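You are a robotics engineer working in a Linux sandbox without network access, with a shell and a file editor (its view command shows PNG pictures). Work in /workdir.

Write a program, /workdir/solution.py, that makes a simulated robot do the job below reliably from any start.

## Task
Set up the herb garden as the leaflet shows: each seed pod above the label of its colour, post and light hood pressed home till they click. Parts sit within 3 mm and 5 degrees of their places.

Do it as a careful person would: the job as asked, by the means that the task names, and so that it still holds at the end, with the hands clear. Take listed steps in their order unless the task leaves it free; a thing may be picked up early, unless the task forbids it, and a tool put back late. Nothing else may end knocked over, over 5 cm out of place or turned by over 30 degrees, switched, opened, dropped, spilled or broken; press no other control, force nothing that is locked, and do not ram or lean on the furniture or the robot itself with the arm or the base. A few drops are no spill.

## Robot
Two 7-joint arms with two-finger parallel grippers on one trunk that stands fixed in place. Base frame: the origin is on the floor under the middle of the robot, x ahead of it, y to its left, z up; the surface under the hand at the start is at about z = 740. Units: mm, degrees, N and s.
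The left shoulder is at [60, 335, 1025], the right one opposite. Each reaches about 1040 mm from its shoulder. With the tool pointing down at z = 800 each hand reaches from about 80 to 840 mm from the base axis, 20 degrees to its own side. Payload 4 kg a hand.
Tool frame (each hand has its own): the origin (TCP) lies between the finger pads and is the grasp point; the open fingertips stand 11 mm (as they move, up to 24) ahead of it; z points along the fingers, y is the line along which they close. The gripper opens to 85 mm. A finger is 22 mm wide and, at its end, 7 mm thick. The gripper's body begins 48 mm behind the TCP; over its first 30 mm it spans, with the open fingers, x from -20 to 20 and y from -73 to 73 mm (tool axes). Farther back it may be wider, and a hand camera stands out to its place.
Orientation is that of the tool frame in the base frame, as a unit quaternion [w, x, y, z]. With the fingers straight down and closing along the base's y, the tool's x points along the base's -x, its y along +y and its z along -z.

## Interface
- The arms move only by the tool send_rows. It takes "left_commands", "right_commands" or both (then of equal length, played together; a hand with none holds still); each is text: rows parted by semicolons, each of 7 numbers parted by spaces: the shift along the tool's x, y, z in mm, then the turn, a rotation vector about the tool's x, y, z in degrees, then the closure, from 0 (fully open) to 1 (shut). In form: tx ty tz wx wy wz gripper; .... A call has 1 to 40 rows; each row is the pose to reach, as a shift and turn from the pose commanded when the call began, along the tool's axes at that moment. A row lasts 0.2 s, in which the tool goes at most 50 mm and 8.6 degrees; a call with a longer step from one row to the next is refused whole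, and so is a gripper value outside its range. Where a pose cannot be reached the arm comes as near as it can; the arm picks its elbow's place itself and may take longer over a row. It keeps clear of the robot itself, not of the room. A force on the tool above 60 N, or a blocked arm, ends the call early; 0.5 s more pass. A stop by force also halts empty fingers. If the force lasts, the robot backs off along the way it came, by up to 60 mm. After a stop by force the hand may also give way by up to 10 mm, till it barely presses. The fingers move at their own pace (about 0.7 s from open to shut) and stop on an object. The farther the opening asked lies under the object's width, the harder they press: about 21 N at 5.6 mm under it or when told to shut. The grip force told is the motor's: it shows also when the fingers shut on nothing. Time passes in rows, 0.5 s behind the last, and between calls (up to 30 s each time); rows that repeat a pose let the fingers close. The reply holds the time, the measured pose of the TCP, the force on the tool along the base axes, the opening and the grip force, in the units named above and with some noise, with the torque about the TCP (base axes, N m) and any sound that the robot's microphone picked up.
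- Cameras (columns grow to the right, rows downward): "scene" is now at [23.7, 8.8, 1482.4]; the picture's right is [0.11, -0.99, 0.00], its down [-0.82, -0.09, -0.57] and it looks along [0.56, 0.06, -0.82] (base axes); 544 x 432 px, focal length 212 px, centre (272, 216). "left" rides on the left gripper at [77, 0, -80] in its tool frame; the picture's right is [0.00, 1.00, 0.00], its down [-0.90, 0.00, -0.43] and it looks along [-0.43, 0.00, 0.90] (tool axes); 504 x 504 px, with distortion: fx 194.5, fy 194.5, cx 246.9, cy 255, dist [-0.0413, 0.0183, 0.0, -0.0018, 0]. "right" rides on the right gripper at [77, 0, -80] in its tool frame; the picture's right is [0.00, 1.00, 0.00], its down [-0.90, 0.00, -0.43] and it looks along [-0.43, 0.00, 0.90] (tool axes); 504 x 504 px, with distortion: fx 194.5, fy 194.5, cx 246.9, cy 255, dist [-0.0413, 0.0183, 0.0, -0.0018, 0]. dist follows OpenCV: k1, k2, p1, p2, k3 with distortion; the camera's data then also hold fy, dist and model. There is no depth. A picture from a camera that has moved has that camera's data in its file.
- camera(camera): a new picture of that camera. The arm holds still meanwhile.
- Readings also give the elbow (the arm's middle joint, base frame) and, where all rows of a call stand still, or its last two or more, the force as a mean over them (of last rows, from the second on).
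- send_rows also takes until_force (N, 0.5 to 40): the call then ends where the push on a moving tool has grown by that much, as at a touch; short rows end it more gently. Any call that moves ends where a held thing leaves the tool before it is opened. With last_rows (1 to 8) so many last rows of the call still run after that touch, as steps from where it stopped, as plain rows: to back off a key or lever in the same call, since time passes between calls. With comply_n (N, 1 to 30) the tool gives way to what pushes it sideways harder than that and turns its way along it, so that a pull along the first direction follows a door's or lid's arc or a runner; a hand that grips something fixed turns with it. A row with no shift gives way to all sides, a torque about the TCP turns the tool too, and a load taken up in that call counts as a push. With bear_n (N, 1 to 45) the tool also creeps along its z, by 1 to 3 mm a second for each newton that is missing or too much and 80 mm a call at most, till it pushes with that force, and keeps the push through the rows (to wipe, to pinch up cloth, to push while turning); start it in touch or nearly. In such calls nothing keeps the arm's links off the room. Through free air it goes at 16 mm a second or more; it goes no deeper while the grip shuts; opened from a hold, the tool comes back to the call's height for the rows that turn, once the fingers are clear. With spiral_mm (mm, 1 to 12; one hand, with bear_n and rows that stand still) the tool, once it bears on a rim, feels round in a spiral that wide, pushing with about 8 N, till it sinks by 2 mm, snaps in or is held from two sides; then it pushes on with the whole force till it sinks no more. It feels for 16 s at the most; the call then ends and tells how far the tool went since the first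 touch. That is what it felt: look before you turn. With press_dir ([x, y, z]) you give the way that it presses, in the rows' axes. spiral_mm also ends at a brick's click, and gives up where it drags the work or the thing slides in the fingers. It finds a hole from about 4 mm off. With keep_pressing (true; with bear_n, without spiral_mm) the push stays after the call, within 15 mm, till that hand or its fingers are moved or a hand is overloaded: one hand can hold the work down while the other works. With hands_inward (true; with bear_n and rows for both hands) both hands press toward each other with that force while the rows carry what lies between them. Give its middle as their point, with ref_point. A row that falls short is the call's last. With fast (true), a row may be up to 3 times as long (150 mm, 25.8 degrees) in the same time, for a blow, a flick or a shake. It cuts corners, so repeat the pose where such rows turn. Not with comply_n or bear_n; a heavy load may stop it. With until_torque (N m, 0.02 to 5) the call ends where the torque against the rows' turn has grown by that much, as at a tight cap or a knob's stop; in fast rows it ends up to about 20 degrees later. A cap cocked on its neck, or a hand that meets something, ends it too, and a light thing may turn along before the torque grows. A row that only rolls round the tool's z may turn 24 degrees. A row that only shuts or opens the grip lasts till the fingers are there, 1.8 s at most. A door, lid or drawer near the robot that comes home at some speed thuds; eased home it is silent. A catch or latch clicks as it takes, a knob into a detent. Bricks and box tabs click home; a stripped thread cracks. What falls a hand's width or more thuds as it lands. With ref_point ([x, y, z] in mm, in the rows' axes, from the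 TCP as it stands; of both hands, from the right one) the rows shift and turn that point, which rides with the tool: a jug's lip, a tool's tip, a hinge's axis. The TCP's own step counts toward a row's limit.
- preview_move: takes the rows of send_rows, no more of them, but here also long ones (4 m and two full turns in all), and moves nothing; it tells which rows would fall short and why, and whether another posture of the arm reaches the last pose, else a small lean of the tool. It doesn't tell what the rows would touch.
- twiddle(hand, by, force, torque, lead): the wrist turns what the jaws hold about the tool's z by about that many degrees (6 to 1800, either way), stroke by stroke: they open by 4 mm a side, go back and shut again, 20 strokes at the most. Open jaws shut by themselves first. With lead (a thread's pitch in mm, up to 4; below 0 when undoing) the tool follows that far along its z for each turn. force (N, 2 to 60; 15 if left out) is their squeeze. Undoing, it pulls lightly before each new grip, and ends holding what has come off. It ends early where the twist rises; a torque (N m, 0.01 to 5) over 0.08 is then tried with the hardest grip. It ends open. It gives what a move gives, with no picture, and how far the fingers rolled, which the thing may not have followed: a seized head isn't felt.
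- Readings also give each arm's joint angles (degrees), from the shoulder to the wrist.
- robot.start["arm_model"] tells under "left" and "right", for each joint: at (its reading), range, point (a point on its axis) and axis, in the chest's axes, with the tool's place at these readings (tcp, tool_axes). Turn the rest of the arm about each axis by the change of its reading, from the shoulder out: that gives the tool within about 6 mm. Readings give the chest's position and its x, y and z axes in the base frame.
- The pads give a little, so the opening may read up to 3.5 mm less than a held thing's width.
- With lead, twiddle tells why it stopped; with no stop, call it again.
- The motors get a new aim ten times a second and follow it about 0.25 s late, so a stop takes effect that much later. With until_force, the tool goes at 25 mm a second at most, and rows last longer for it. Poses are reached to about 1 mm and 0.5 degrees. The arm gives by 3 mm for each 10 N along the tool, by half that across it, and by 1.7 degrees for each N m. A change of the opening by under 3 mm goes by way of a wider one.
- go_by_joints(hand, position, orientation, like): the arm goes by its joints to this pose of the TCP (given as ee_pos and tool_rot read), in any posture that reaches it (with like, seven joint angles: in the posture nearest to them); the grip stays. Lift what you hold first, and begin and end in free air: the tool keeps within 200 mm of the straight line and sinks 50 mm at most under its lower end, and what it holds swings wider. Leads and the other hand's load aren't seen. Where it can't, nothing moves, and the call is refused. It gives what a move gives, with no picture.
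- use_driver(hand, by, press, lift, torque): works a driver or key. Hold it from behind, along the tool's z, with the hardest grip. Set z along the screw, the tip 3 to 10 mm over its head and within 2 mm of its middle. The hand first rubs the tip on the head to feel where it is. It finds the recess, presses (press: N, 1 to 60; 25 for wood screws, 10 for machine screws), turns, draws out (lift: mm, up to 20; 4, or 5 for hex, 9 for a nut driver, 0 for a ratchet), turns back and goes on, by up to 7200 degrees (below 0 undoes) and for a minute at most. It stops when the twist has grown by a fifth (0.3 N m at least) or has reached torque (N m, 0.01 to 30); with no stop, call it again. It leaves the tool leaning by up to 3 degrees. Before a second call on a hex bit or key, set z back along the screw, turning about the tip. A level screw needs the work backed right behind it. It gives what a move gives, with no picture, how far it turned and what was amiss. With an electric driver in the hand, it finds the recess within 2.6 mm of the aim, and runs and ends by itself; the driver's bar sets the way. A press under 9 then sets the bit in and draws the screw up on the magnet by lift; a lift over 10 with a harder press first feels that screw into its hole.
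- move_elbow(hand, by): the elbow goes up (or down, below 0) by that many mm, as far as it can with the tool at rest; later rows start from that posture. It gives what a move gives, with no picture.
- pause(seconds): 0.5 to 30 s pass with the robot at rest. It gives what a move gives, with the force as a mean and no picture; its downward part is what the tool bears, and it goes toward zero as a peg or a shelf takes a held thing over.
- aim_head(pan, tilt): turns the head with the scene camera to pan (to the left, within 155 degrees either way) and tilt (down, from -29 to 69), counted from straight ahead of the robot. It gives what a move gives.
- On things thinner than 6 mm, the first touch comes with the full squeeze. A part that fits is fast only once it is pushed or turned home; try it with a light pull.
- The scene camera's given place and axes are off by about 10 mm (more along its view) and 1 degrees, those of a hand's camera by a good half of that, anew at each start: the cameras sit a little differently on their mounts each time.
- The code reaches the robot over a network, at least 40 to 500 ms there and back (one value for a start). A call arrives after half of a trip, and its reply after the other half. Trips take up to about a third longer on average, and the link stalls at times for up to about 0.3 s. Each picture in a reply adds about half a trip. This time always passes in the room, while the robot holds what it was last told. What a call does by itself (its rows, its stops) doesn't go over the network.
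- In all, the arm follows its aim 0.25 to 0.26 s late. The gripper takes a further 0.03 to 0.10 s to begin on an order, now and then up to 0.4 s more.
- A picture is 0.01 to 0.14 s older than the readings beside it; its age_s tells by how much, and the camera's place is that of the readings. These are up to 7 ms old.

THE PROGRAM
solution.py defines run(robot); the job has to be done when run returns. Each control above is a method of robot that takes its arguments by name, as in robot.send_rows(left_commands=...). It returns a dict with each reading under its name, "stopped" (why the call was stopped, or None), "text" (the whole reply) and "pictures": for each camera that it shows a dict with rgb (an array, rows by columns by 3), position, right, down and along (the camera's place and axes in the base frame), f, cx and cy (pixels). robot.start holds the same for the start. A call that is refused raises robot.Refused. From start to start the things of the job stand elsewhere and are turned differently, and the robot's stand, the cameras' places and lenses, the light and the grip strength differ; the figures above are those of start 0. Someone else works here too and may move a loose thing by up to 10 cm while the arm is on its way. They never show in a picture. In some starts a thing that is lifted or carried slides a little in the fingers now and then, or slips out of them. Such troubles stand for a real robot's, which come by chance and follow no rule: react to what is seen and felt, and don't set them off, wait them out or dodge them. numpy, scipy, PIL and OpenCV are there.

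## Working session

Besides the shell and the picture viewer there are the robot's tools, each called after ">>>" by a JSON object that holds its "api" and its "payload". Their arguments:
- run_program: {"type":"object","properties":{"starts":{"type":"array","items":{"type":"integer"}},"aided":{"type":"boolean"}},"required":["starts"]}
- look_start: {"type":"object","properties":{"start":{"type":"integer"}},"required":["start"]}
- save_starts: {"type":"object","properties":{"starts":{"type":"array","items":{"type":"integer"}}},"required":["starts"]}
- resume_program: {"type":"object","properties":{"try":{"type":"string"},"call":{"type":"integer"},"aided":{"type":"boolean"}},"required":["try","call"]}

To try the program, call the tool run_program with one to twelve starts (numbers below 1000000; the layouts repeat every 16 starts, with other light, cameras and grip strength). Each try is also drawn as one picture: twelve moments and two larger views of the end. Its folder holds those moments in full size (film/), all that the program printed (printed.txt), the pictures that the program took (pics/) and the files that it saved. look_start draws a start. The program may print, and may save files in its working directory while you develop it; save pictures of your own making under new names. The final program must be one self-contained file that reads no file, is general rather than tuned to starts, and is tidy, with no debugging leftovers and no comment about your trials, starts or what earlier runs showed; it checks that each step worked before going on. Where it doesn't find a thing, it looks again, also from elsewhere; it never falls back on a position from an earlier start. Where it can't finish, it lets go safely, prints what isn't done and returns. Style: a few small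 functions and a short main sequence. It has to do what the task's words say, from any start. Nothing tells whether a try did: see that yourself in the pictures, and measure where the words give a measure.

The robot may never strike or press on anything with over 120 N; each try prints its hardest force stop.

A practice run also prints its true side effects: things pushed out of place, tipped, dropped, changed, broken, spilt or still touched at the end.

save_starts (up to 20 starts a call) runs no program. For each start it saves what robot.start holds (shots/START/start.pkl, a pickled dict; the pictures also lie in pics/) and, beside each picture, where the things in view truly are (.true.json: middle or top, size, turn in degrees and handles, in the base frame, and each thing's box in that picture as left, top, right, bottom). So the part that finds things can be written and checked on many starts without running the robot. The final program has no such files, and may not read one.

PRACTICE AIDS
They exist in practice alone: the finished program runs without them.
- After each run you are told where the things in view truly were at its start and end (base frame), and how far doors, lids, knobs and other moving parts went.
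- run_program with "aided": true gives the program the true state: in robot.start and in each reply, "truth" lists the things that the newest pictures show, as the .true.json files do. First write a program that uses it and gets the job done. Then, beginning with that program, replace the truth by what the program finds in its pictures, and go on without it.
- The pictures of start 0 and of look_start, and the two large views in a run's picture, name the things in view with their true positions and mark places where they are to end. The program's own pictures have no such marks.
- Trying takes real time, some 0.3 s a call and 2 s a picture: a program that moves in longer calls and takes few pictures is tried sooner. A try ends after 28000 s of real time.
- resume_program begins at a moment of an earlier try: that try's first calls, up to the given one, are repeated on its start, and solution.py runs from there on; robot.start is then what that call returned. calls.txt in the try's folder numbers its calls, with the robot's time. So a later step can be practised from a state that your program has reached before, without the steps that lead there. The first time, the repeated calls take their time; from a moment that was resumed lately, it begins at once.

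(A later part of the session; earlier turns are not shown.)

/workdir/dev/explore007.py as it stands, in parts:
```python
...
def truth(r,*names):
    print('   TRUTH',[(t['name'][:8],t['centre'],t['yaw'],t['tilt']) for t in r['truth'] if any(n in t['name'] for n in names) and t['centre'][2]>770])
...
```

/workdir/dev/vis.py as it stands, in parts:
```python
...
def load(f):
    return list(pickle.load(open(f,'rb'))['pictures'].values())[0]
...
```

>>> {"api": "run_program", "payload": {"starts": [1,2,3,4,8,10,12,15], "aided": true}}

```text
start 1: the program ran to its end; ended at 38 s after 15 calls; force stops 0; side effects: none; picture: runs/010_start1/film.png
truly, at the start (base frame, mm): herb garden tank middle [466.0, 40.0, 775.0], turned -1.0 degrees; planting deck middle [773.0, 50.0, 755.0], turned -90.0 degrees; net pot middle [837.0, 417.0, 759.0], turned -178.0 degrees; green seed pod middle [952.0, 389.0, 763.0], turned 78.0 degrees; sprouting dome middle [616.0, -79.0, 758.0], turned 171.0 degrees; net pot middle [640.0, 274.0, 759.0], turned 63.0 degrees; blue seed pod middle [589.0, 156.0, 763.0], turned -5.0 degrees; sprouting dome middle [399.0, -220.0, 758.0], turned -71.0 degrees; net pot middle [487.0, 258.0, 759.0], turned 88.0 degrees; red seed pod middle [742.0, 326.0, 763.0], turned 162.0 degrees; sprouting dome middle [515.0, -77.0, 758.0], turned -151.0 degrees; net pot middle [660.0, 378.0, 759.0], turned -80.0 degrees; yellow seed pod middle [661.0, 132.0, 763.0], turned -11.0 degrees; sprouting dome middle [567.0, -238.0, 758.0], turned 153.0 degrees; lamp post middle [688.0, -159.0, 831.0], turned -82.0 degrees; grow light hood middle [656.0, 491.0, 752.0], turned 5.0 degrees
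truly, at the end (base frame, mm): herb garden tank middle [466.0, 40.0, 775.0], turned -1.0 degrees; planting deck middle [773.0, 50.0, 755.0], turned -90.0 degrees; green seed pod middle [952.0, 389.0, 763.0], turned 78.0 degrees; sprouting dome middle [616.0, -79.0, 758.0], turned 171.0 degrees; net pot middle [640.0, 274.0, 759.0], turned 63.0 degrees; blue seed pod middle [589.0, 156.0, 763.0], turned -5.0 degrees; sprouting dome middle [399.0, -220.0, 758.0], turned -71.0 degrees; net pot middle [487.0, 258.0, 759.0], turned 88.0 degrees; red seed pod middle [742.0, 326.0, 763.0], turned 162.0 degrees; sprouting dome middle [515.0, -77.0, 758.0], turned -151.0 degrees; net pot middle [660.0, 378.0, 759.0], turned -80.0 degrees; yellow seed pod middle [661.0, 132.0, 763.0], turned -11.0 degrees; sprouting dome middle [567.0, -238.0, 758.0], turned 153.0 degrees; lamp post middle [688.0, -159.0, 831.0], turned -82.0 degrees; grow light hood middle [656.0, 491.0, 752.0], turned 5.0 degrees; pan support middle [618.0, -435.0, 765.0], turned 80.0 degrees
right jump [ 520  -40 1000] err [-0.3  0.2 -0.4] dt 7.2 None like [32 27  0 80 -2 63  9] 567 q [33 27  2 80 -3 63 11]
right jump [ 640 -270 1000] err [ 0.4 -0.3  0.5] dt 3.0 None like [  9  26   0  85   6  50 -17] 549 q [  8  26   0  84   6  50 -16]
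right jump [ 400 -300 1000] err [ 0.1 -0.2 -0.5] dt 2.9 None like [  8   5   0 111   3  60 -29] 426 q [  8   5   2 111   2  60 -28]
left jump [ 520  100 1000] err [-0.1 -0.5  0.1] dt 11.1 None like [24 24  0 85 -5 62 27] 545 q [23 24 -2 86 -4 62 27]
left jump [ 700  330 1000] err [-0.1  0.5 -0.4] dt 3.6 None like [ 2 31  0 79  4 45 -9] 570 q [ 1 31  0 79  4 46 -8]
left jump [ 560  400 1000] err [-0.2  0.4 -0.2] dt 4.7 None like [ -2  26   0  83  10  68 -72] 557 q [ -2  26   1  82   9  68 -70]
left jump [ 380  250 1000] err [-0.5 -0.1  0. ] dt 4.9 None like [ 15   3   0 113   1  59  -6] 416 q [  9   3  -5 113   1  59  -5]
wall 1797921165.8028889

start 2: the program ran to its end; ended at 32 s after 15 calls; force stops 0; side effects: none; picture: runs/010_start2/film.png
truly, at the start (base frame, mm): herb garden tank middle [403.0, -12.0, 775.0], turned -20.0 degrees; planting deck middle [723.0, 0.0, 755.0], turned -90.0 degrees; net pot middle [562.0, 155.0, 759.0], turned -65.0 degrees; green seed pod middle [622.0, 206.0, 763.0], turned -109.0 degrees; sprouting dome middle [719.0, -354.0, 758.0], turned 119.0 degrees; net pot middle [777.0, 296.0, 759.0], turned 70.0 degrees; blue seed pod middle [698.0, 212.0, 763.0], turned 135.0 degrees; sprouting dome middle [518.0, -171.0, 758.0], turned 11.0 degrees; net pot middle [415.0, 146.0, 759.0], turned -177.0 degrees; red seed pod middle [696.0, 267.0, 763.0], turned 74.0 degrees; sprouting dome middle [482.0, -287.0, 758.0], turned -50.0 degrees; net pot middle [579.0, 277.0, 759.0], turned -62.0 degrees; yellow seed pod middle [362.0, 266.0, 763.0], turned -53.0 degrees; sprouting dome middle [601.0, -300.0, 758.0], turned -72.0 degrees; lamp post middle [696.0, -203.0, 831.0], turned -97.0 degrees;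 grow light hood middle [562.0, 496.0, 752.0], turned 37.0 degrees
truly, at the end (base frame, mm): herb garden tank middle [403.0, -12.0, 775.0], turned -20.0 degrees; planting deck middle [723.0, 0.0, 755.0], turned -90.0 degrees; net pot middle [562.0, 155.0, 759.0], turned -65.0 degrees; green seed pod middle [622.0, 206.0, 763.0], turned -109.0 degrees; sprouting dome middle [719.0, -354.0, 758.0], turned 119.0 degrees; net pot middle [777.0, 296.0, 759.0], turned 70.0 degrees; blue seed pod middle [698.0, 212.0, 763.0], turned 135.0 degrees; sprouting dome middle [518.0, -171.0, 758.0], turned 11.0 degrees; net pot middle [415.0, 146.0, 759.0], turned -177.0 degrees; red seed pod middle [696.0, 267.0, 763.0], turned 74.0 degrees; sprouting dome middle [482.0, -287.0, 758.0], turned -50.0 degrees; net pot middle [579.0, 277.0, 759.0], turned -62.0 degrees; yellow seed pod middle [362.0, 266.0, 763.0], turned -53.0 degrees; sprouting dome middle [601.0, -300.0, 758.0], turned -72.0 degrees; lamp post middle [696.0, -203.0, 831.0], turned -97.0 degrees; grow light hood middle [562.0, 496.0, 752.0], turned 37.0 degrees
right jump [ 520  -40 1000] err [-0.2  0.4  0. ] dt 7.0 None like [32 27  0 80 -2 63  9] 567 q [32 27  2 81 -3 63 10]
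right jump [ 640 -270 1000] err [0.3 0.  0.5] dt 2.3 None like [  9  26   0  85   6  50 -17] 549 q [  8  26   0  84   5  50 -16]
right jump [ 400 -300 1000] err [-0.5 -0.7 -0.1] dt 2.0 None like [  8   5   0 111   3  60 -29] 426 q [  9   4   2 111   2  60 -28]
left jump [ 520  100 1000] err [ 0.3 -0.2  0. ] dt 9.3 None like [24 24  0 85 -5 62 27] 545 q [23 24 -2 86 -4 61 28]
left jump [ 700  330 1000] err [ 0.3  0.5 -0.4] dt 2.7 None like [ 2 31  0 79  4 45 -9] 570 q [ 1 31  0 79  3 46 -8]
left jump [ 560  400 1000] err [-0.2 -0.2  0.2] dt 4.0 None like [ -2  26   0  83  10  68 -72] 557 q [ -1  26   2  83   9  68 -70]
left jump [ 380  250 1000] err [-0.1 -0.3  0.3] dt 4.1 None like [ 15   3   0 113   1  59  -6] 416 q [  9   3  -5 113   1  59  -5]
wall 1797921160.5693305

start 3: the program ran to its end; ended at 37 s after 15 calls; force stops 0; side effects: none; picture: runs/010_start3/film.png
truly, at the start (base frame, mm): herb garden tank middle [416.0, 145.0, 775.0], turned 6.0 degrees; planting deck middle [661.0, -3.0, 755.0], turned -97.0 degrees; net pot middle [584.0, 363.0, 759.0], turned 156.0 degrees; green seed pod middle [744.0, 302.0, 763.0], turned 42.0 degrees; sprouting dome middle [774.0, -214.0, 758.0], turned -25.0 degrees; net pot middle [367.0, 352.0, 759.0], turned 152.0 degrees; blue seed pod middle [823.0, 354.0, 763.0], turned -115.0 degrees; sprouting dome middle [571.0, -202.0, 758.0], turned 172.0 degrees; net pot middle [429.0, 280.0, 759.0], turned 59.0 degrees; red seed pod middle [735.0, 413.0, 763.0], turned -104.0 degrees; sprouting dome middle [533.0, 0.0, 758.0], turned 132.0 degrees; net pot middle [733.0, 226.0, 759.0], turned 159.0 degrees; yellow seed pod middle [556.0, 426.0, 763.0], turned 138.0 degrees; sprouting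 dome middle [500.0, -211.0, 758.0], turned -104.0 degrees; lamp post middle [693.0, -215.0, 831.0], turned -97.0 degrees; grow light hood middle [795.0, 549.0, 752.0], turned -23.0 degrees
truly, at the end (base frame, mm): herb garden tank middle [416.0, 145.0, 775.0], turned 6.0 degrees; planting deck middle [661.0, -3.0, 755.0], turned -97.0 degrees; net pot middle [584.0, 363.0, 759.0], turned 156.0 degrees; green seed pod middle [744.0, 302.0, 763.0], turned 42.0 degrees; sprouting dome middle [774.0, -214.0, 758.0], turned -25.0 degrees; net pot middle [367.0, 352.0, 759.0], turned 152.0 degrees; blue seed pod middle [823.0, 354.0, 763.0], turned -115.0 degrees; sprouting dome middle [571.0, -202.0, 758.0], turned 172.0 degrees; net pot middle [429.0, 280.0, 759.0], turned 59.0 degrees; sprouting dome middle [533.0, 0.0, 758.0], turned 132.0 degrees; net pot middle [733.0, 226.0, 759.0], turned 159.0 degrees; yellow seed pod middle [556.0, 426.0, 763.0], turned 138.0 degrees; sprouting dome middle [500.0, -211.0, 758.0], turned -104.0 degrees; lamp post middle [693.0, -215.0, 831.0], turned -97.0 degrees; grow light hood middle [795.0, 549.0, 752.0], turned -23.0 degrees; pan support middle [568.0, -385.0, 765.0], turned 80.0 degrees
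right jump [ 520  -40 1000] err [-0.4  0.5 -0.1] dt 6.9 None like [32 27  0 80 -2 63  9] 567 q [32 27  1 80 -2 63 10]
right jump [ 640 -270 1000] err [-0.2 -0.3  0.1] dt 3.0 None like [  9  26   0  85   6  50 -17] 549 q [  8  26   0  85   6  50 -16]
right jump [ 400 -300 1000] err [-0.1  0.3  0.2] dt 2.8 None like [  8   5   0 111   3  60 -29] 426 q [  8   5   2 111   2  60 -28]
left jump [ 520  100 1000] err [-0.4  0.4  0.1] dt 10.2 None like [24 24  0 85 -5 62 27] 545 q [22 24 -2 86 -4 62 27]
left jump [ 700  330 1000] err [0.5 1.  0. ] dt 3.4 None like [ 2 31  0 79  4 45 -9] 570 q [ 1 31  0 79  3 45 -8]
left jump [ 560  400 1000] err [-0.3  0.2 -0.2] dt 4.7 None like [ -2  26   0  83  10  68 -72] 557 q [ -2  26   2  83   9  68 -70]
left jump [ 380  250 1000] err [0.1 0.1 0.6] dt 4.9 None like [ 15   3   0 113   1  59  -6] 416 q [  8   3  -6 113   1  60  -5]
wall 1797921166.1583369

start 4: the program ran to its end; ended at 36 s after 15 calls; force stops 0; side effects: none; picture: runs/010_start4/film.png
truly, at the start (base frame, mm): herb garden tank middle [430.0, 30.0, 775.0], turned -68.0 degrees; planting deck middle [718.0, 0.0, 755.0], turned -89.0 degrees; net pot middle [639.0, 251.0, 759.0], turned 27.0 degrees; green seed pod middle [723.0, 258.0, 763.0], turned -142.0 degrees; sprouting dome middle [482.0, -332.0, 758.0], turned 31.0 degrees; net pot middle [841.0, 287.0, 759.0], turned 71.0 degrees; blue seed pod middle [705.0, 310.0, 763.0], turned 53.0 degrees; sprouting dome middle [557.0, -213.0, 758.0], turned -86.0 degrees; net pot middle [520.0, 272.0, 759.0], turned 43.0 degrees; red seed pod middle [618.0, 9.0, 763.0], turned 45.0 degrees; sprouting dome middle [454.0, -207.0, 758.0], turned 143.0 degrees; net pot middle [425.0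, 240.0, 759.0], turned 53.0 degrees; yellow seed pod middle [766.0, 348.0, 763.0], turned 71.0 degrees; sprouting dome middle [709.0, -307.0, 758.0], turned -166.0 degrees; lamp post middle [683.0, -222.0, 831.0], turned -113.0 degrees; grow light hood middle [572.0, 466.0, 752.0], turned -32.0 degrees
truly, at the end (base frame, mm): herb garden tank middle [430.0, 30.0, 775.0], turned -68.0 degrees; planting deck middle [718.0, 0.0, 755.0], turned -89.0 degrees; net pot middle [639.0, 251.0, 759.0], turned 27.0 degrees; green seed pod middle [723.0, 258.0, 763.0], turned -142.0 degrees; sprouting dome middle [482.0, -332.0, 758.0], turned 31.0 degrees; net pot middle [841.0, 287.0, 759.0], turned 71.0 degrees; blue seed pod middle [705.0, 310.0, 763.0], turned 53.0 degrees; sprouting dome middle [557.0, -213.0, 758.0], turned -86.0 degrees; net pot middle [520.0, 272.0, 759.0], turned 43.0 degrees; red seed pod middle [618.0, 9.0, 763.0], turned 45.0 degrees; sprouting dome middle [454.0, -207.0, 758.0], turned 143.0 degrees; net pot middle [425.0, 240.0, 759.0], turned 53.0 degrees; yellow seed pod middle [766.0, 348.0, 763.0], turned 71.0 degrees; sprouting dome middle [709.0, -307.0, 758.0], turned -166.0 degrees; lamp post middle [683.0, -222.0, 831.0], turned -113.0 degrees; grow light hood middle [572.0, 466.0, 752.0], turned -32.0 degrees
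right jump [ 520  -40 1000] err [ 0.4 -0.5 -0.1] dt 7.2 None like [32 27  0 80 -2 63  9] 567 q [33 27  2 81 -3 63 10]
right jump [ 640 -270 1000] err [-0.1 -0.2  0.3] dt 2.7 None like [  9  26   0  85   6  50 -17] 549 q [  8  26   1  85   5  50 -16]
right jump [ 400 -300 1000] err [-0.7 -0.3  0. ] dt 2.8 None like [  8   5   0 111   3  60 -29] 426 q [  9   4   2 111   3  60 -28]
left jump [ 520  100 1000] err [0.8 0.5 0.5] dt 10.0 None like [24 24  0 85 -5 62 27] 545 q [22 24 -2 86 -4 62 28]
left jump [ 700  330 1000] err [0.1 0.5 0.2] dt 3.3 None like [ 2 31  0 79  4 45 -9] 570 q [ 2 31  1 79  3 46 -7]
left jump [ 560  400 1000] err [-0.1  0.1 -0.3] dt 4.5 None like [ -2  26   0  83  10  68 -72] 557 q [ -1  26   2  83   9  68 -70]
left jump [ 380  250 1000] err [ 0.3  0.  -0.2] dt 4.7 None like [ 15   3   0 113   1  59  -6] 416 q [  8   3  -6 113   1  59  -5]
wall 1797921132.133608

start 8: the program ran to its end; ended at 34 s after 15 calls; force stops 0; side effects: none; picture: runs/010_start8/film.png
truly, at the start (base frame, mm): herb garden tank middle [512.0, 18.0, 775.0], turned 172.0 degrees; planting deck middle [768.0, -25.0, 755.0], turned -86.0 degrees; net pot middle [531.0, 259.0, 759.0], turned 173.0 degrees; green seed pod middle [725.0, 306.0, 763.0], turned 18.0 degrees; sprouting dome middle [549.0, -364.0, 758.0], turned 135.0 degrees; net pot middle [579.0, 194.0, 759.0], turned 153.0 degrees; blue seed pod middle [796.0, 164.0, 763.0], turned -81.0 degrees; sprouting dome middle [810.0, -274.0, 758.0], turned 2.0 degrees; net pot middle [660.0, 193.0, 759.0], turned -173.0 degrees; red seed pod middle [781.0, 311.0, 763.0], turned -47.0 degrees; sprouting dome middle [508.0, -138.0, 758.0], turned -168.0 degrees; net pot middle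 [662.0, 325.0, 759.0], turned 83.0 degrees; yellow seed pod middle [424.0, 258.0, 763.0], turned 123.0 degrees; sprouting dome middle [591.0, -180.0, 758.0], turned 48.0 degrees; lamp post middle [684.0, -262.0, 831.0], turned -65.0 degrees; grow light hood middle [685.0, 476.0, 752.0], turned 167.0 degrees
truly, at the end (base frame, mm): herb garden tank middle [512.0, 18.0, 775.0], turned 172.0 degrees; planting deck middle [768.0, -25.0, 755.0], turned -86.0 degrees; net pot middle [531.0, 259.0, 759.0], turned 173.0 degrees; green seed pod middle [725.0, 306.0, 763.0], turned 18.0 degrees; sprouting dome middle [549.0, -364.0, 758.0], turned 135.0 degrees; net pot middle [579.0, 194.0, 759.0], turned 153.0 degrees; blue seed pod middle [796.0, 164.0, 763.0], turned -81.0 degrees; sprouting dome middle [810.0, -274.0, 758.0], turned 2.0 degrees; net pot middle [660.0, 193.0, 759.0], turned -173.0 degrees; red seed pod middle [781.0, 311.0, 763.0], turned -47.0 degrees; sprouting dome middle [508.0, -138.0, 758.0], turned -168.0 degrees; net pot middle [662.0, 325.0, 759.0], turned 83.0 degrees; yellow seed pod middle [424.0, 258.0, 763.0], turned 123.0 degrees; sprouting dome middle [591.0, -180.0, 758.0], turned 48.0 degrees; lamp post middle [684.0, -262.0, 831.0], turned -65.0 degrees; grow light hood middle [685.0, 476.0, 752.0], turned 167.0 degrees
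right jump [ 520  -40 1000] err [-0.4  0.1  0.7] dt 7.3 None like [32 27  0 80 -2 63  9] 567 q [32 27  0 80 -2 63  9]
right jump [ 640 -270 1000] err [ 0.2 -0.1  0.1] dt 2.3 None like [  9  26   0  85   6  50 -17] 549 q [  8  26   0  85   6  50 -16]
right jump [ 400 -300 1000] err [-0.9  0.4 -0.1] dt 2.4 None like [  8   5   0 111   3  60 -29] 426 q [  8   4   2 111   2  60 -28]
left jump [ 520  100 1000] err [0.3 0.1 0.3] dt 10.4 None like [24 24  0 85 -5 62 27] 545 q [23 24 -1 86 -4 61 28]
left jump [ 700  330 1000] err [ 0.6  0.3 -0.3] dt 2.8 None like [ 2 31  0 79  4 45 -9] 570 q [ 1 31  0 79  4 46 -8]
left jump [ 560  400 1000] err [0.  0.3 0.1] dt 4.2 None like [ -2  26   0  83  10  68 -72] 557 q [ -1  26   2  82   9  68 -70]
left jump [ 380  250 1000] err [-0.1  0.1  0.7] dt 4.3 None like [ 15   3   0 113   1  59  -6] 416 q [ 10   3  -4 113   1  59  -4]
wall 1797921129.9136636

start 10: the program ran to its end; ended at 33 s after 15 calls; force stops 0; side effects: none; picture: runs/010_start10/film.png
truly, at the start (base frame, mm): herb garden tank middle [486.0, 14.0, 775.0], turned -132.0 degrees; planting deck middle [711.0, 10.0, 755.0], turned -91.0 degrees; net pot middle [509.0, 252.0, 759.0], turned 101.0 degrees; green seed pod middle [649.0, 210.0, 763.0], turned 26.0 degrees; sprouting dome middle [718.0, -305.0, 758.0], turned 60.0 degrees; net pot middle [359.0, 276.0, 759.0], turned -38.0 degrees; blue seed pod middle [386.0, 212.0, 763.0], turned 44.0 degrees; sprouting dome middle [564.0, -249.0, 758.0], turned -72.0 degrees; net pot middle [725.0, 224.0, 759.0], turned -176.0 degrees; red seed pod middle [665.0, 279.0, 763.0], turned -164.0 degrees; sprouting dome middle [452.0, -227.0, 758.0], turned 126.0 degrees; net pot middle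 [572.0, 210.0, 759.0], turned 167.0 degrees; yellow seed pod middle [805.0, 358.0, 763.0], turned -174.0 degrees; sprouting dome middle [568.0, -365.0, 758.0], turned 14.0 degrees; lamp post middle [686.0, -215.0, 831.0], turned -66.0 degrees; grow light hood middle [571.0, 452.0, 752.0], turned 48.0 degrees
truly, at the end (base frame, mm): herb garden tank middle [486.0, 14.0, 775.0], turned -132.0 degrees; planting deck middle [711.0, 10.0, 755.0], turned -91.0 degrees; net pot middle [509.0, 252.0, 759.0], turned 101.0 degrees; green seed pod middle [649.0, 210.0, 763.0], turned 26.0 degrees; sprouting dome middle [718.0, -305.0, 758.0], turned 60.0 degrees; net pot middle [359.0, 276.0, 759.0], turned -38.0 degrees; blue seed pod middle [386.0, 212.0, 763.0], turned 44.0 degrees; sprouting dome middle [564.0, -249.0, 758.0], turned -72.0 degrees; net pot middle [725.0, 224.0, 759.0], turned -176.0 degrees; red seed pod middle [665.0, 279.0, 763.0], turned -164.0 degrees; sprouting dome middle [452.0, -227.0, 758.0], turned 126.0 degrees; net pot middle [572.0, 210.0, 759.0], turned 167.0 degrees; yellow seed pod middle [805.0, 358.0, 763.0], turned -174.0 degrees; sprouting dome middle [568.0, -365.0, 758.0], turned 14.0 degrees; lamp post middle [686.0, -215.0, 831.0], turned -66.0 degrees; grow light hood middle [571.0, 452.0, 752.0], turned 48.0 degrees
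right jump [ 520  -40 1000] err [ 0.  -0.1  0. ] dt 7.1 None like [32 27  0 80 -2 63  9] 567 q [33 27  3 81 -3 62 10]
right jump [ 640 -270 1000] err [ 0.1 -0.5 -0.2] dt 2.3 None like [  9  26   0  85   6  50 -17] 549 q [  8  26   0  84   6  50 -16]
right jump [ 400 -300 1000] err [-0.9  0.1 -0.2] dt 2.3 None like [  8   5   0 111   3  60 -29] 426 q [  8   4   2 111   2  60 -28]
left jump [ 520  100 1000] err [ 0.3 -0.4 -0.1] dt 9.7 None like [24 24  0 85 -5 62 27] 545 q [22 24 -3 86 -3 62 27]
left jump [ 700  330 1000] err [ 0.1  0.4 -0.7] dt 2.8 None like [ 2 31  0 79  4 45 -9] 570 q [ 1 31  0 79  4 45 -8]
left jump [ 560  400 1000] err [-0.4  0.2 -0.1] dt 4.1 None like [ -2  26   0  83  10  68 -72] 557 q [ -1  26   2  83   9  68 -70]
left jump [ 380  250 1000] err [ 0.2 -0.3 -0.1] dt 4.3 None like [ 15   3   0 113   1  59  -6] 416 q [  9   3  -6 113   1  59  -5]
wall 1797921127.0178504

start 12: the program ran to its end; ended at 36 s after 15 calls; force stops 0; side effects: none; picture: runs/010_start12/film.png
truly, at the start (base frame, mm): herb garden tank middle [628.0, 36.0, 775.0], turned -87.0 degrees; planting deck middle [773.0, 50.0, 755.0], turned -90.0 degrees; net pot middle [437.0, 200.0, 759.0], turned -167.0 degrees; green seed pod middle [569.0, 350.0, 763.0], turned -176.0 degrees; sprouting dome middle [563.0, -187.0, 758.0], turned 24.0 degrees; net pot middle [503.0, 288.0, 759.0], turned 33.0 degrees; blue seed pod middle [742.0, 236.0, 763.0], turned 13.0 degrees; sprouting dome middle [409.0, -217.0, 758.0], turned 62.0 degrees; net pot middle [622.0, 246.0, 759.0], turned 81.0 degrees; red seed pod middle [496.0, 181.0, 763.0], turned -145.0 degrees; sprouting dome middle [467.0, 117.0, 758.0], turned 106.0 degrees; net pot middle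 [684.0, 250.0, 759.0], turned 94.0 degrees; yellow seed pod middle [792.0, 439.0, 763.0], turned 179.0 degrees; sprouting dome middle [483.0, 9.0, 758.0], turned -25.0 degrees; lamp post middle [777.0, -192.0, 831.0], turned -91.0 degrees; grow light hood middle [517.0, 518.0, 752.0], turned 6.0 degrees
truly, at the end (base frame, mm): herb garden tank middle [628.0, 36.0, 775.0], turned -87.0 degrees; planting deck middle [773.0, 50.0, 755.0], turned -90.0 degrees; net pot middle [437.0, 200.0, 759.0], turned -167.0 degrees; green seed pod middle [569.0, 350.0, 763.0], turned -176.0 degrees; sprouting dome middle [563.0, -187.0, 758.0], turned 24.0 degrees; net pot middle [503.0, 288.0, 759.0], turned 33.0 degrees; blue seed pod middle [742.0, 236.0, 763.0], turned 13.0 degrees; sprouting dome middle [409.0, -217.0, 758.0], turned 62.0 degrees; net pot middle [622.0, 246.0, 759.0], turned 81.0 degrees; red seed pod middle [496.0, 181.0, 763.0], turned -145.0 degrees; sprouting dome middle [467.0, 117.0, 758.0], turned 106.0 degrees; net pot middle [684.0, 250.0, 759.0], turned 94.0 degrees; sprouting dome middle [483.0, 9.0, 758.0], turned -25.0 degrees; lamp post middle [777.0, -192.0, 831.0], turned -91.0 degrees; grow light hood middle [517.0, 518.0, 752.0], turned 6.0 degrees; pan support middle [618.0, -435.0, 765.0], turned 80.0 degrees
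right jump [ 520  -40 1000] err [-0.2  0.4  0.1] dt 7.0 None like [32 27  0 80 -2 63  9] 567 q [32 27  2 81 -2 62 10]
right jump [ 640 -270 1000] err [ 0.  -0.8 -0.1] dt 2.6 None like [  9  26   0  85   6  50 -17] 549 q [  8  26   0  84   5  50 -16]
right jump [ 400 -300 1000] err [-0.4 -0.2  0.2] dt 2.7 None like [  8   5   0 111   3  60 -29] 426 q [  8   4   2 111   2  60 -27]
left jump [ 520  100 1000] err [ 0.1 -0.2  0.2] dt 10.5 None like [24 24  0 85 -5 62 27] 545 q [23 24 -1 86 -4 62 27]
left jump [ 700  330 1000] err [ 0.4  0.1 -0.8] dt 3.1 None like [ 2 31  0 79  4 45 -9] 570 q [ 1 31  0 79  3 46 -8]
left jump [ 560  400 1000] err [-0.5  0.5 -0.1] dt 4.5 None like [ -2  26   0  83  10  68 -72] 557 q [ -1  26   3  83   8  68 -70]
left jump [ 380  250 1000] err [-0.3 -0.3 -0.2] dt 4.7 None like [ 15   3   0 113   1  59  -6] 416 q [  9   3  -6 113   1  59  -5]
wall 1797921130.371879

start 15: the program ran to its end; ended at 38 s after 15 calls; force stops 0; side effects: none; picture: runs/010_start15/film.png
truly, at the start (base frame, mm): herb garden tank middle [476.0, -108.0, 775.0], turned 21.0 degrees; planting deck middle [714.0, 58.0, 755.0], turned -90.0 degrees; net pot middle [368.0, 115.0, 759.0], turned 105.0 degrees; green seed pod middle [695.0, 242.0, 763.0], turned -88.0 degrees; sprouting dome middle [532.0, -367.0, 758.0], turned 179.0 degrees; net pot middle [418.0, 239.0, 759.0], turned -159.0 degrees; blue seed pod middle [351.0, 176.0, 763.0], turned 78.0 degrees; sprouting dome middle [383.0, -387.0, 758.0], turned -159.0 degrees; net pot middle [610.0, 168.0, 759.0], turned -67.0 degrees; red seed pod middle [546.0, 213.0, 763.0], turned -98.0 degrees; sprouting dome middle [436.0, -302.0, 758.0], turned 99.0 degrees; net pot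 middle [832.0, 314.0, 759.0], turned -16.0 degrees; yellow seed pod middle [701.0, 334.0, 763.0], turned 171.0 degrees; sprouting dome middle [701.0, -362.0, 758.0], turned -176.0 degrees; lamp post middle [702.0, -239.0, 831.0], turned -85.0 degrees; grow light hood middle [528.0, 453.0, 752.0], turned 52.0 degrees
truly, at the end (base frame, mm): herb garden tank middle [476.0, -108.0, 775.0], turned 21.0 degrees; planting deck middle [714.0, 58.0, 755.0], turned -90.0 degrees; net pot middle [368.0, 115.0, 759.0], turned 105.0 degrees; green seed pod middle [695.0, 242.0, 763.0], turned -88.0 degrees; sprouting dome middle [532.0, -367.0, 758.0], turned 179.0 degrees; net pot middle [418.0, 239.0, 759.0], turned -159.0 degrees; blue seed pod middle [351.0, 176.0, 763.0], turned 78.0 degrees; sprouting dome middle [383.0, -387.0, 758.0], turned -159.0 degrees; net pot middle [610.0, 168.0, 759.0], turned -67.0 degrees; red seed pod middle [546.0, 213.0, 763.0], turned -98.0 degrees; sprouting dome middle [436.0, -302.0, 758.0], turned 99.0 degrees; net pot middle [832.0, 314.0, 759.0], turned -16.0 degrees; yellow seed pod middle [701.0, 334.0, 763.0], turned 171.0 degrees; sprouting dome middle [701.0, -362.0, 758.0], turned -176.0 degrees; lamp post middle [702.0, -239.0, 831.0], turned -85.0 degrees; grow light hood middle [528.0, 453.0, 752.0], turned 52.0 degrees
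right jump [ 520  -40 1000] err [ 0.2 -0.5  0.2] dt 7.6 None like [32 27  0 80 -2 63  9] 567 q [32 27  1 81 -2 63 10]
right jump [ 640 -270 1000] err [ 0.5  0.  -0.1] dt 3.0 None like [  9  26   0  85   6  50 -17] 549 q [  8  26   0  84   5  50 -16]
right jump [ 400 -300 1000] err [ 0.1 -0.5 -0.3] dt 2.8 None like [  8   5   0 111   3  60 -29] 426 q [  8   5   2 111   2  60 -28]
left jump [ 520  100 1000] err [0.6 0.  0.7] dt 10.4 None like [24 24  0 85 -5 62 27] 545 q [24 24  0 86 -5 62 28]
left jump [ 700  330 1000] err [ 0.3 -0.4  0.2] dt 3.4 None like [ 2 31  0 79  4 45 -9] 570 q [ 2 30  1 79  3 45 -8]
left jump [ 560  400 1000] err [-0.2 -0.3  0.3] dt 4.7 None like [ -2  26   0  83  10  68 -72] 557 q [ -1  26   3  83   8  68 -70]
left jump [ 380  250 1000] err [-0.4  0.4  0.5] dt 5.0 None like [ 15   3   0 113   1  59  -6] 416 q [  8   3  -7 113   1  59  -5]
wall 1797921164.15339
```

```bash
cd /workdir; ls runs; grep -h wall runs/*/printed.txt
```

```text
002_start1
003_start0
004_start0
005_start0
006_start0
007_start0
010_start1
010_start10
010_start12
010_start15
010_start2
010_start3
010_start4
010_start8
wall 1797921165.8028889
wall 1797921127.0178504
wall 1797921130.371879
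wall 1797921164.15339
wall 1797921160.5693305
wall 1797921166.1583369
wall 1797921132.133608
wall 1797921129.9136636
```

```bash
cd /workdir
python3 - <<'E'
import pickle,numpy as np,cv2
rows=[]
for s in (1,3,8,12):
    L=pickle.load(open(f'runs/010_start{s}/survey.pkl','rb'))
    ims=[list(r['pictures'].values())[0]['rgb'][:410] for r in L[:9]]
    rows.append(np.hstack([ims[i] for i in (2,3,6,7)]))
cv2.imwrite('dev/a.png',np.vstack(rows)[...,::-1])
E
```

```text
(no output)
```

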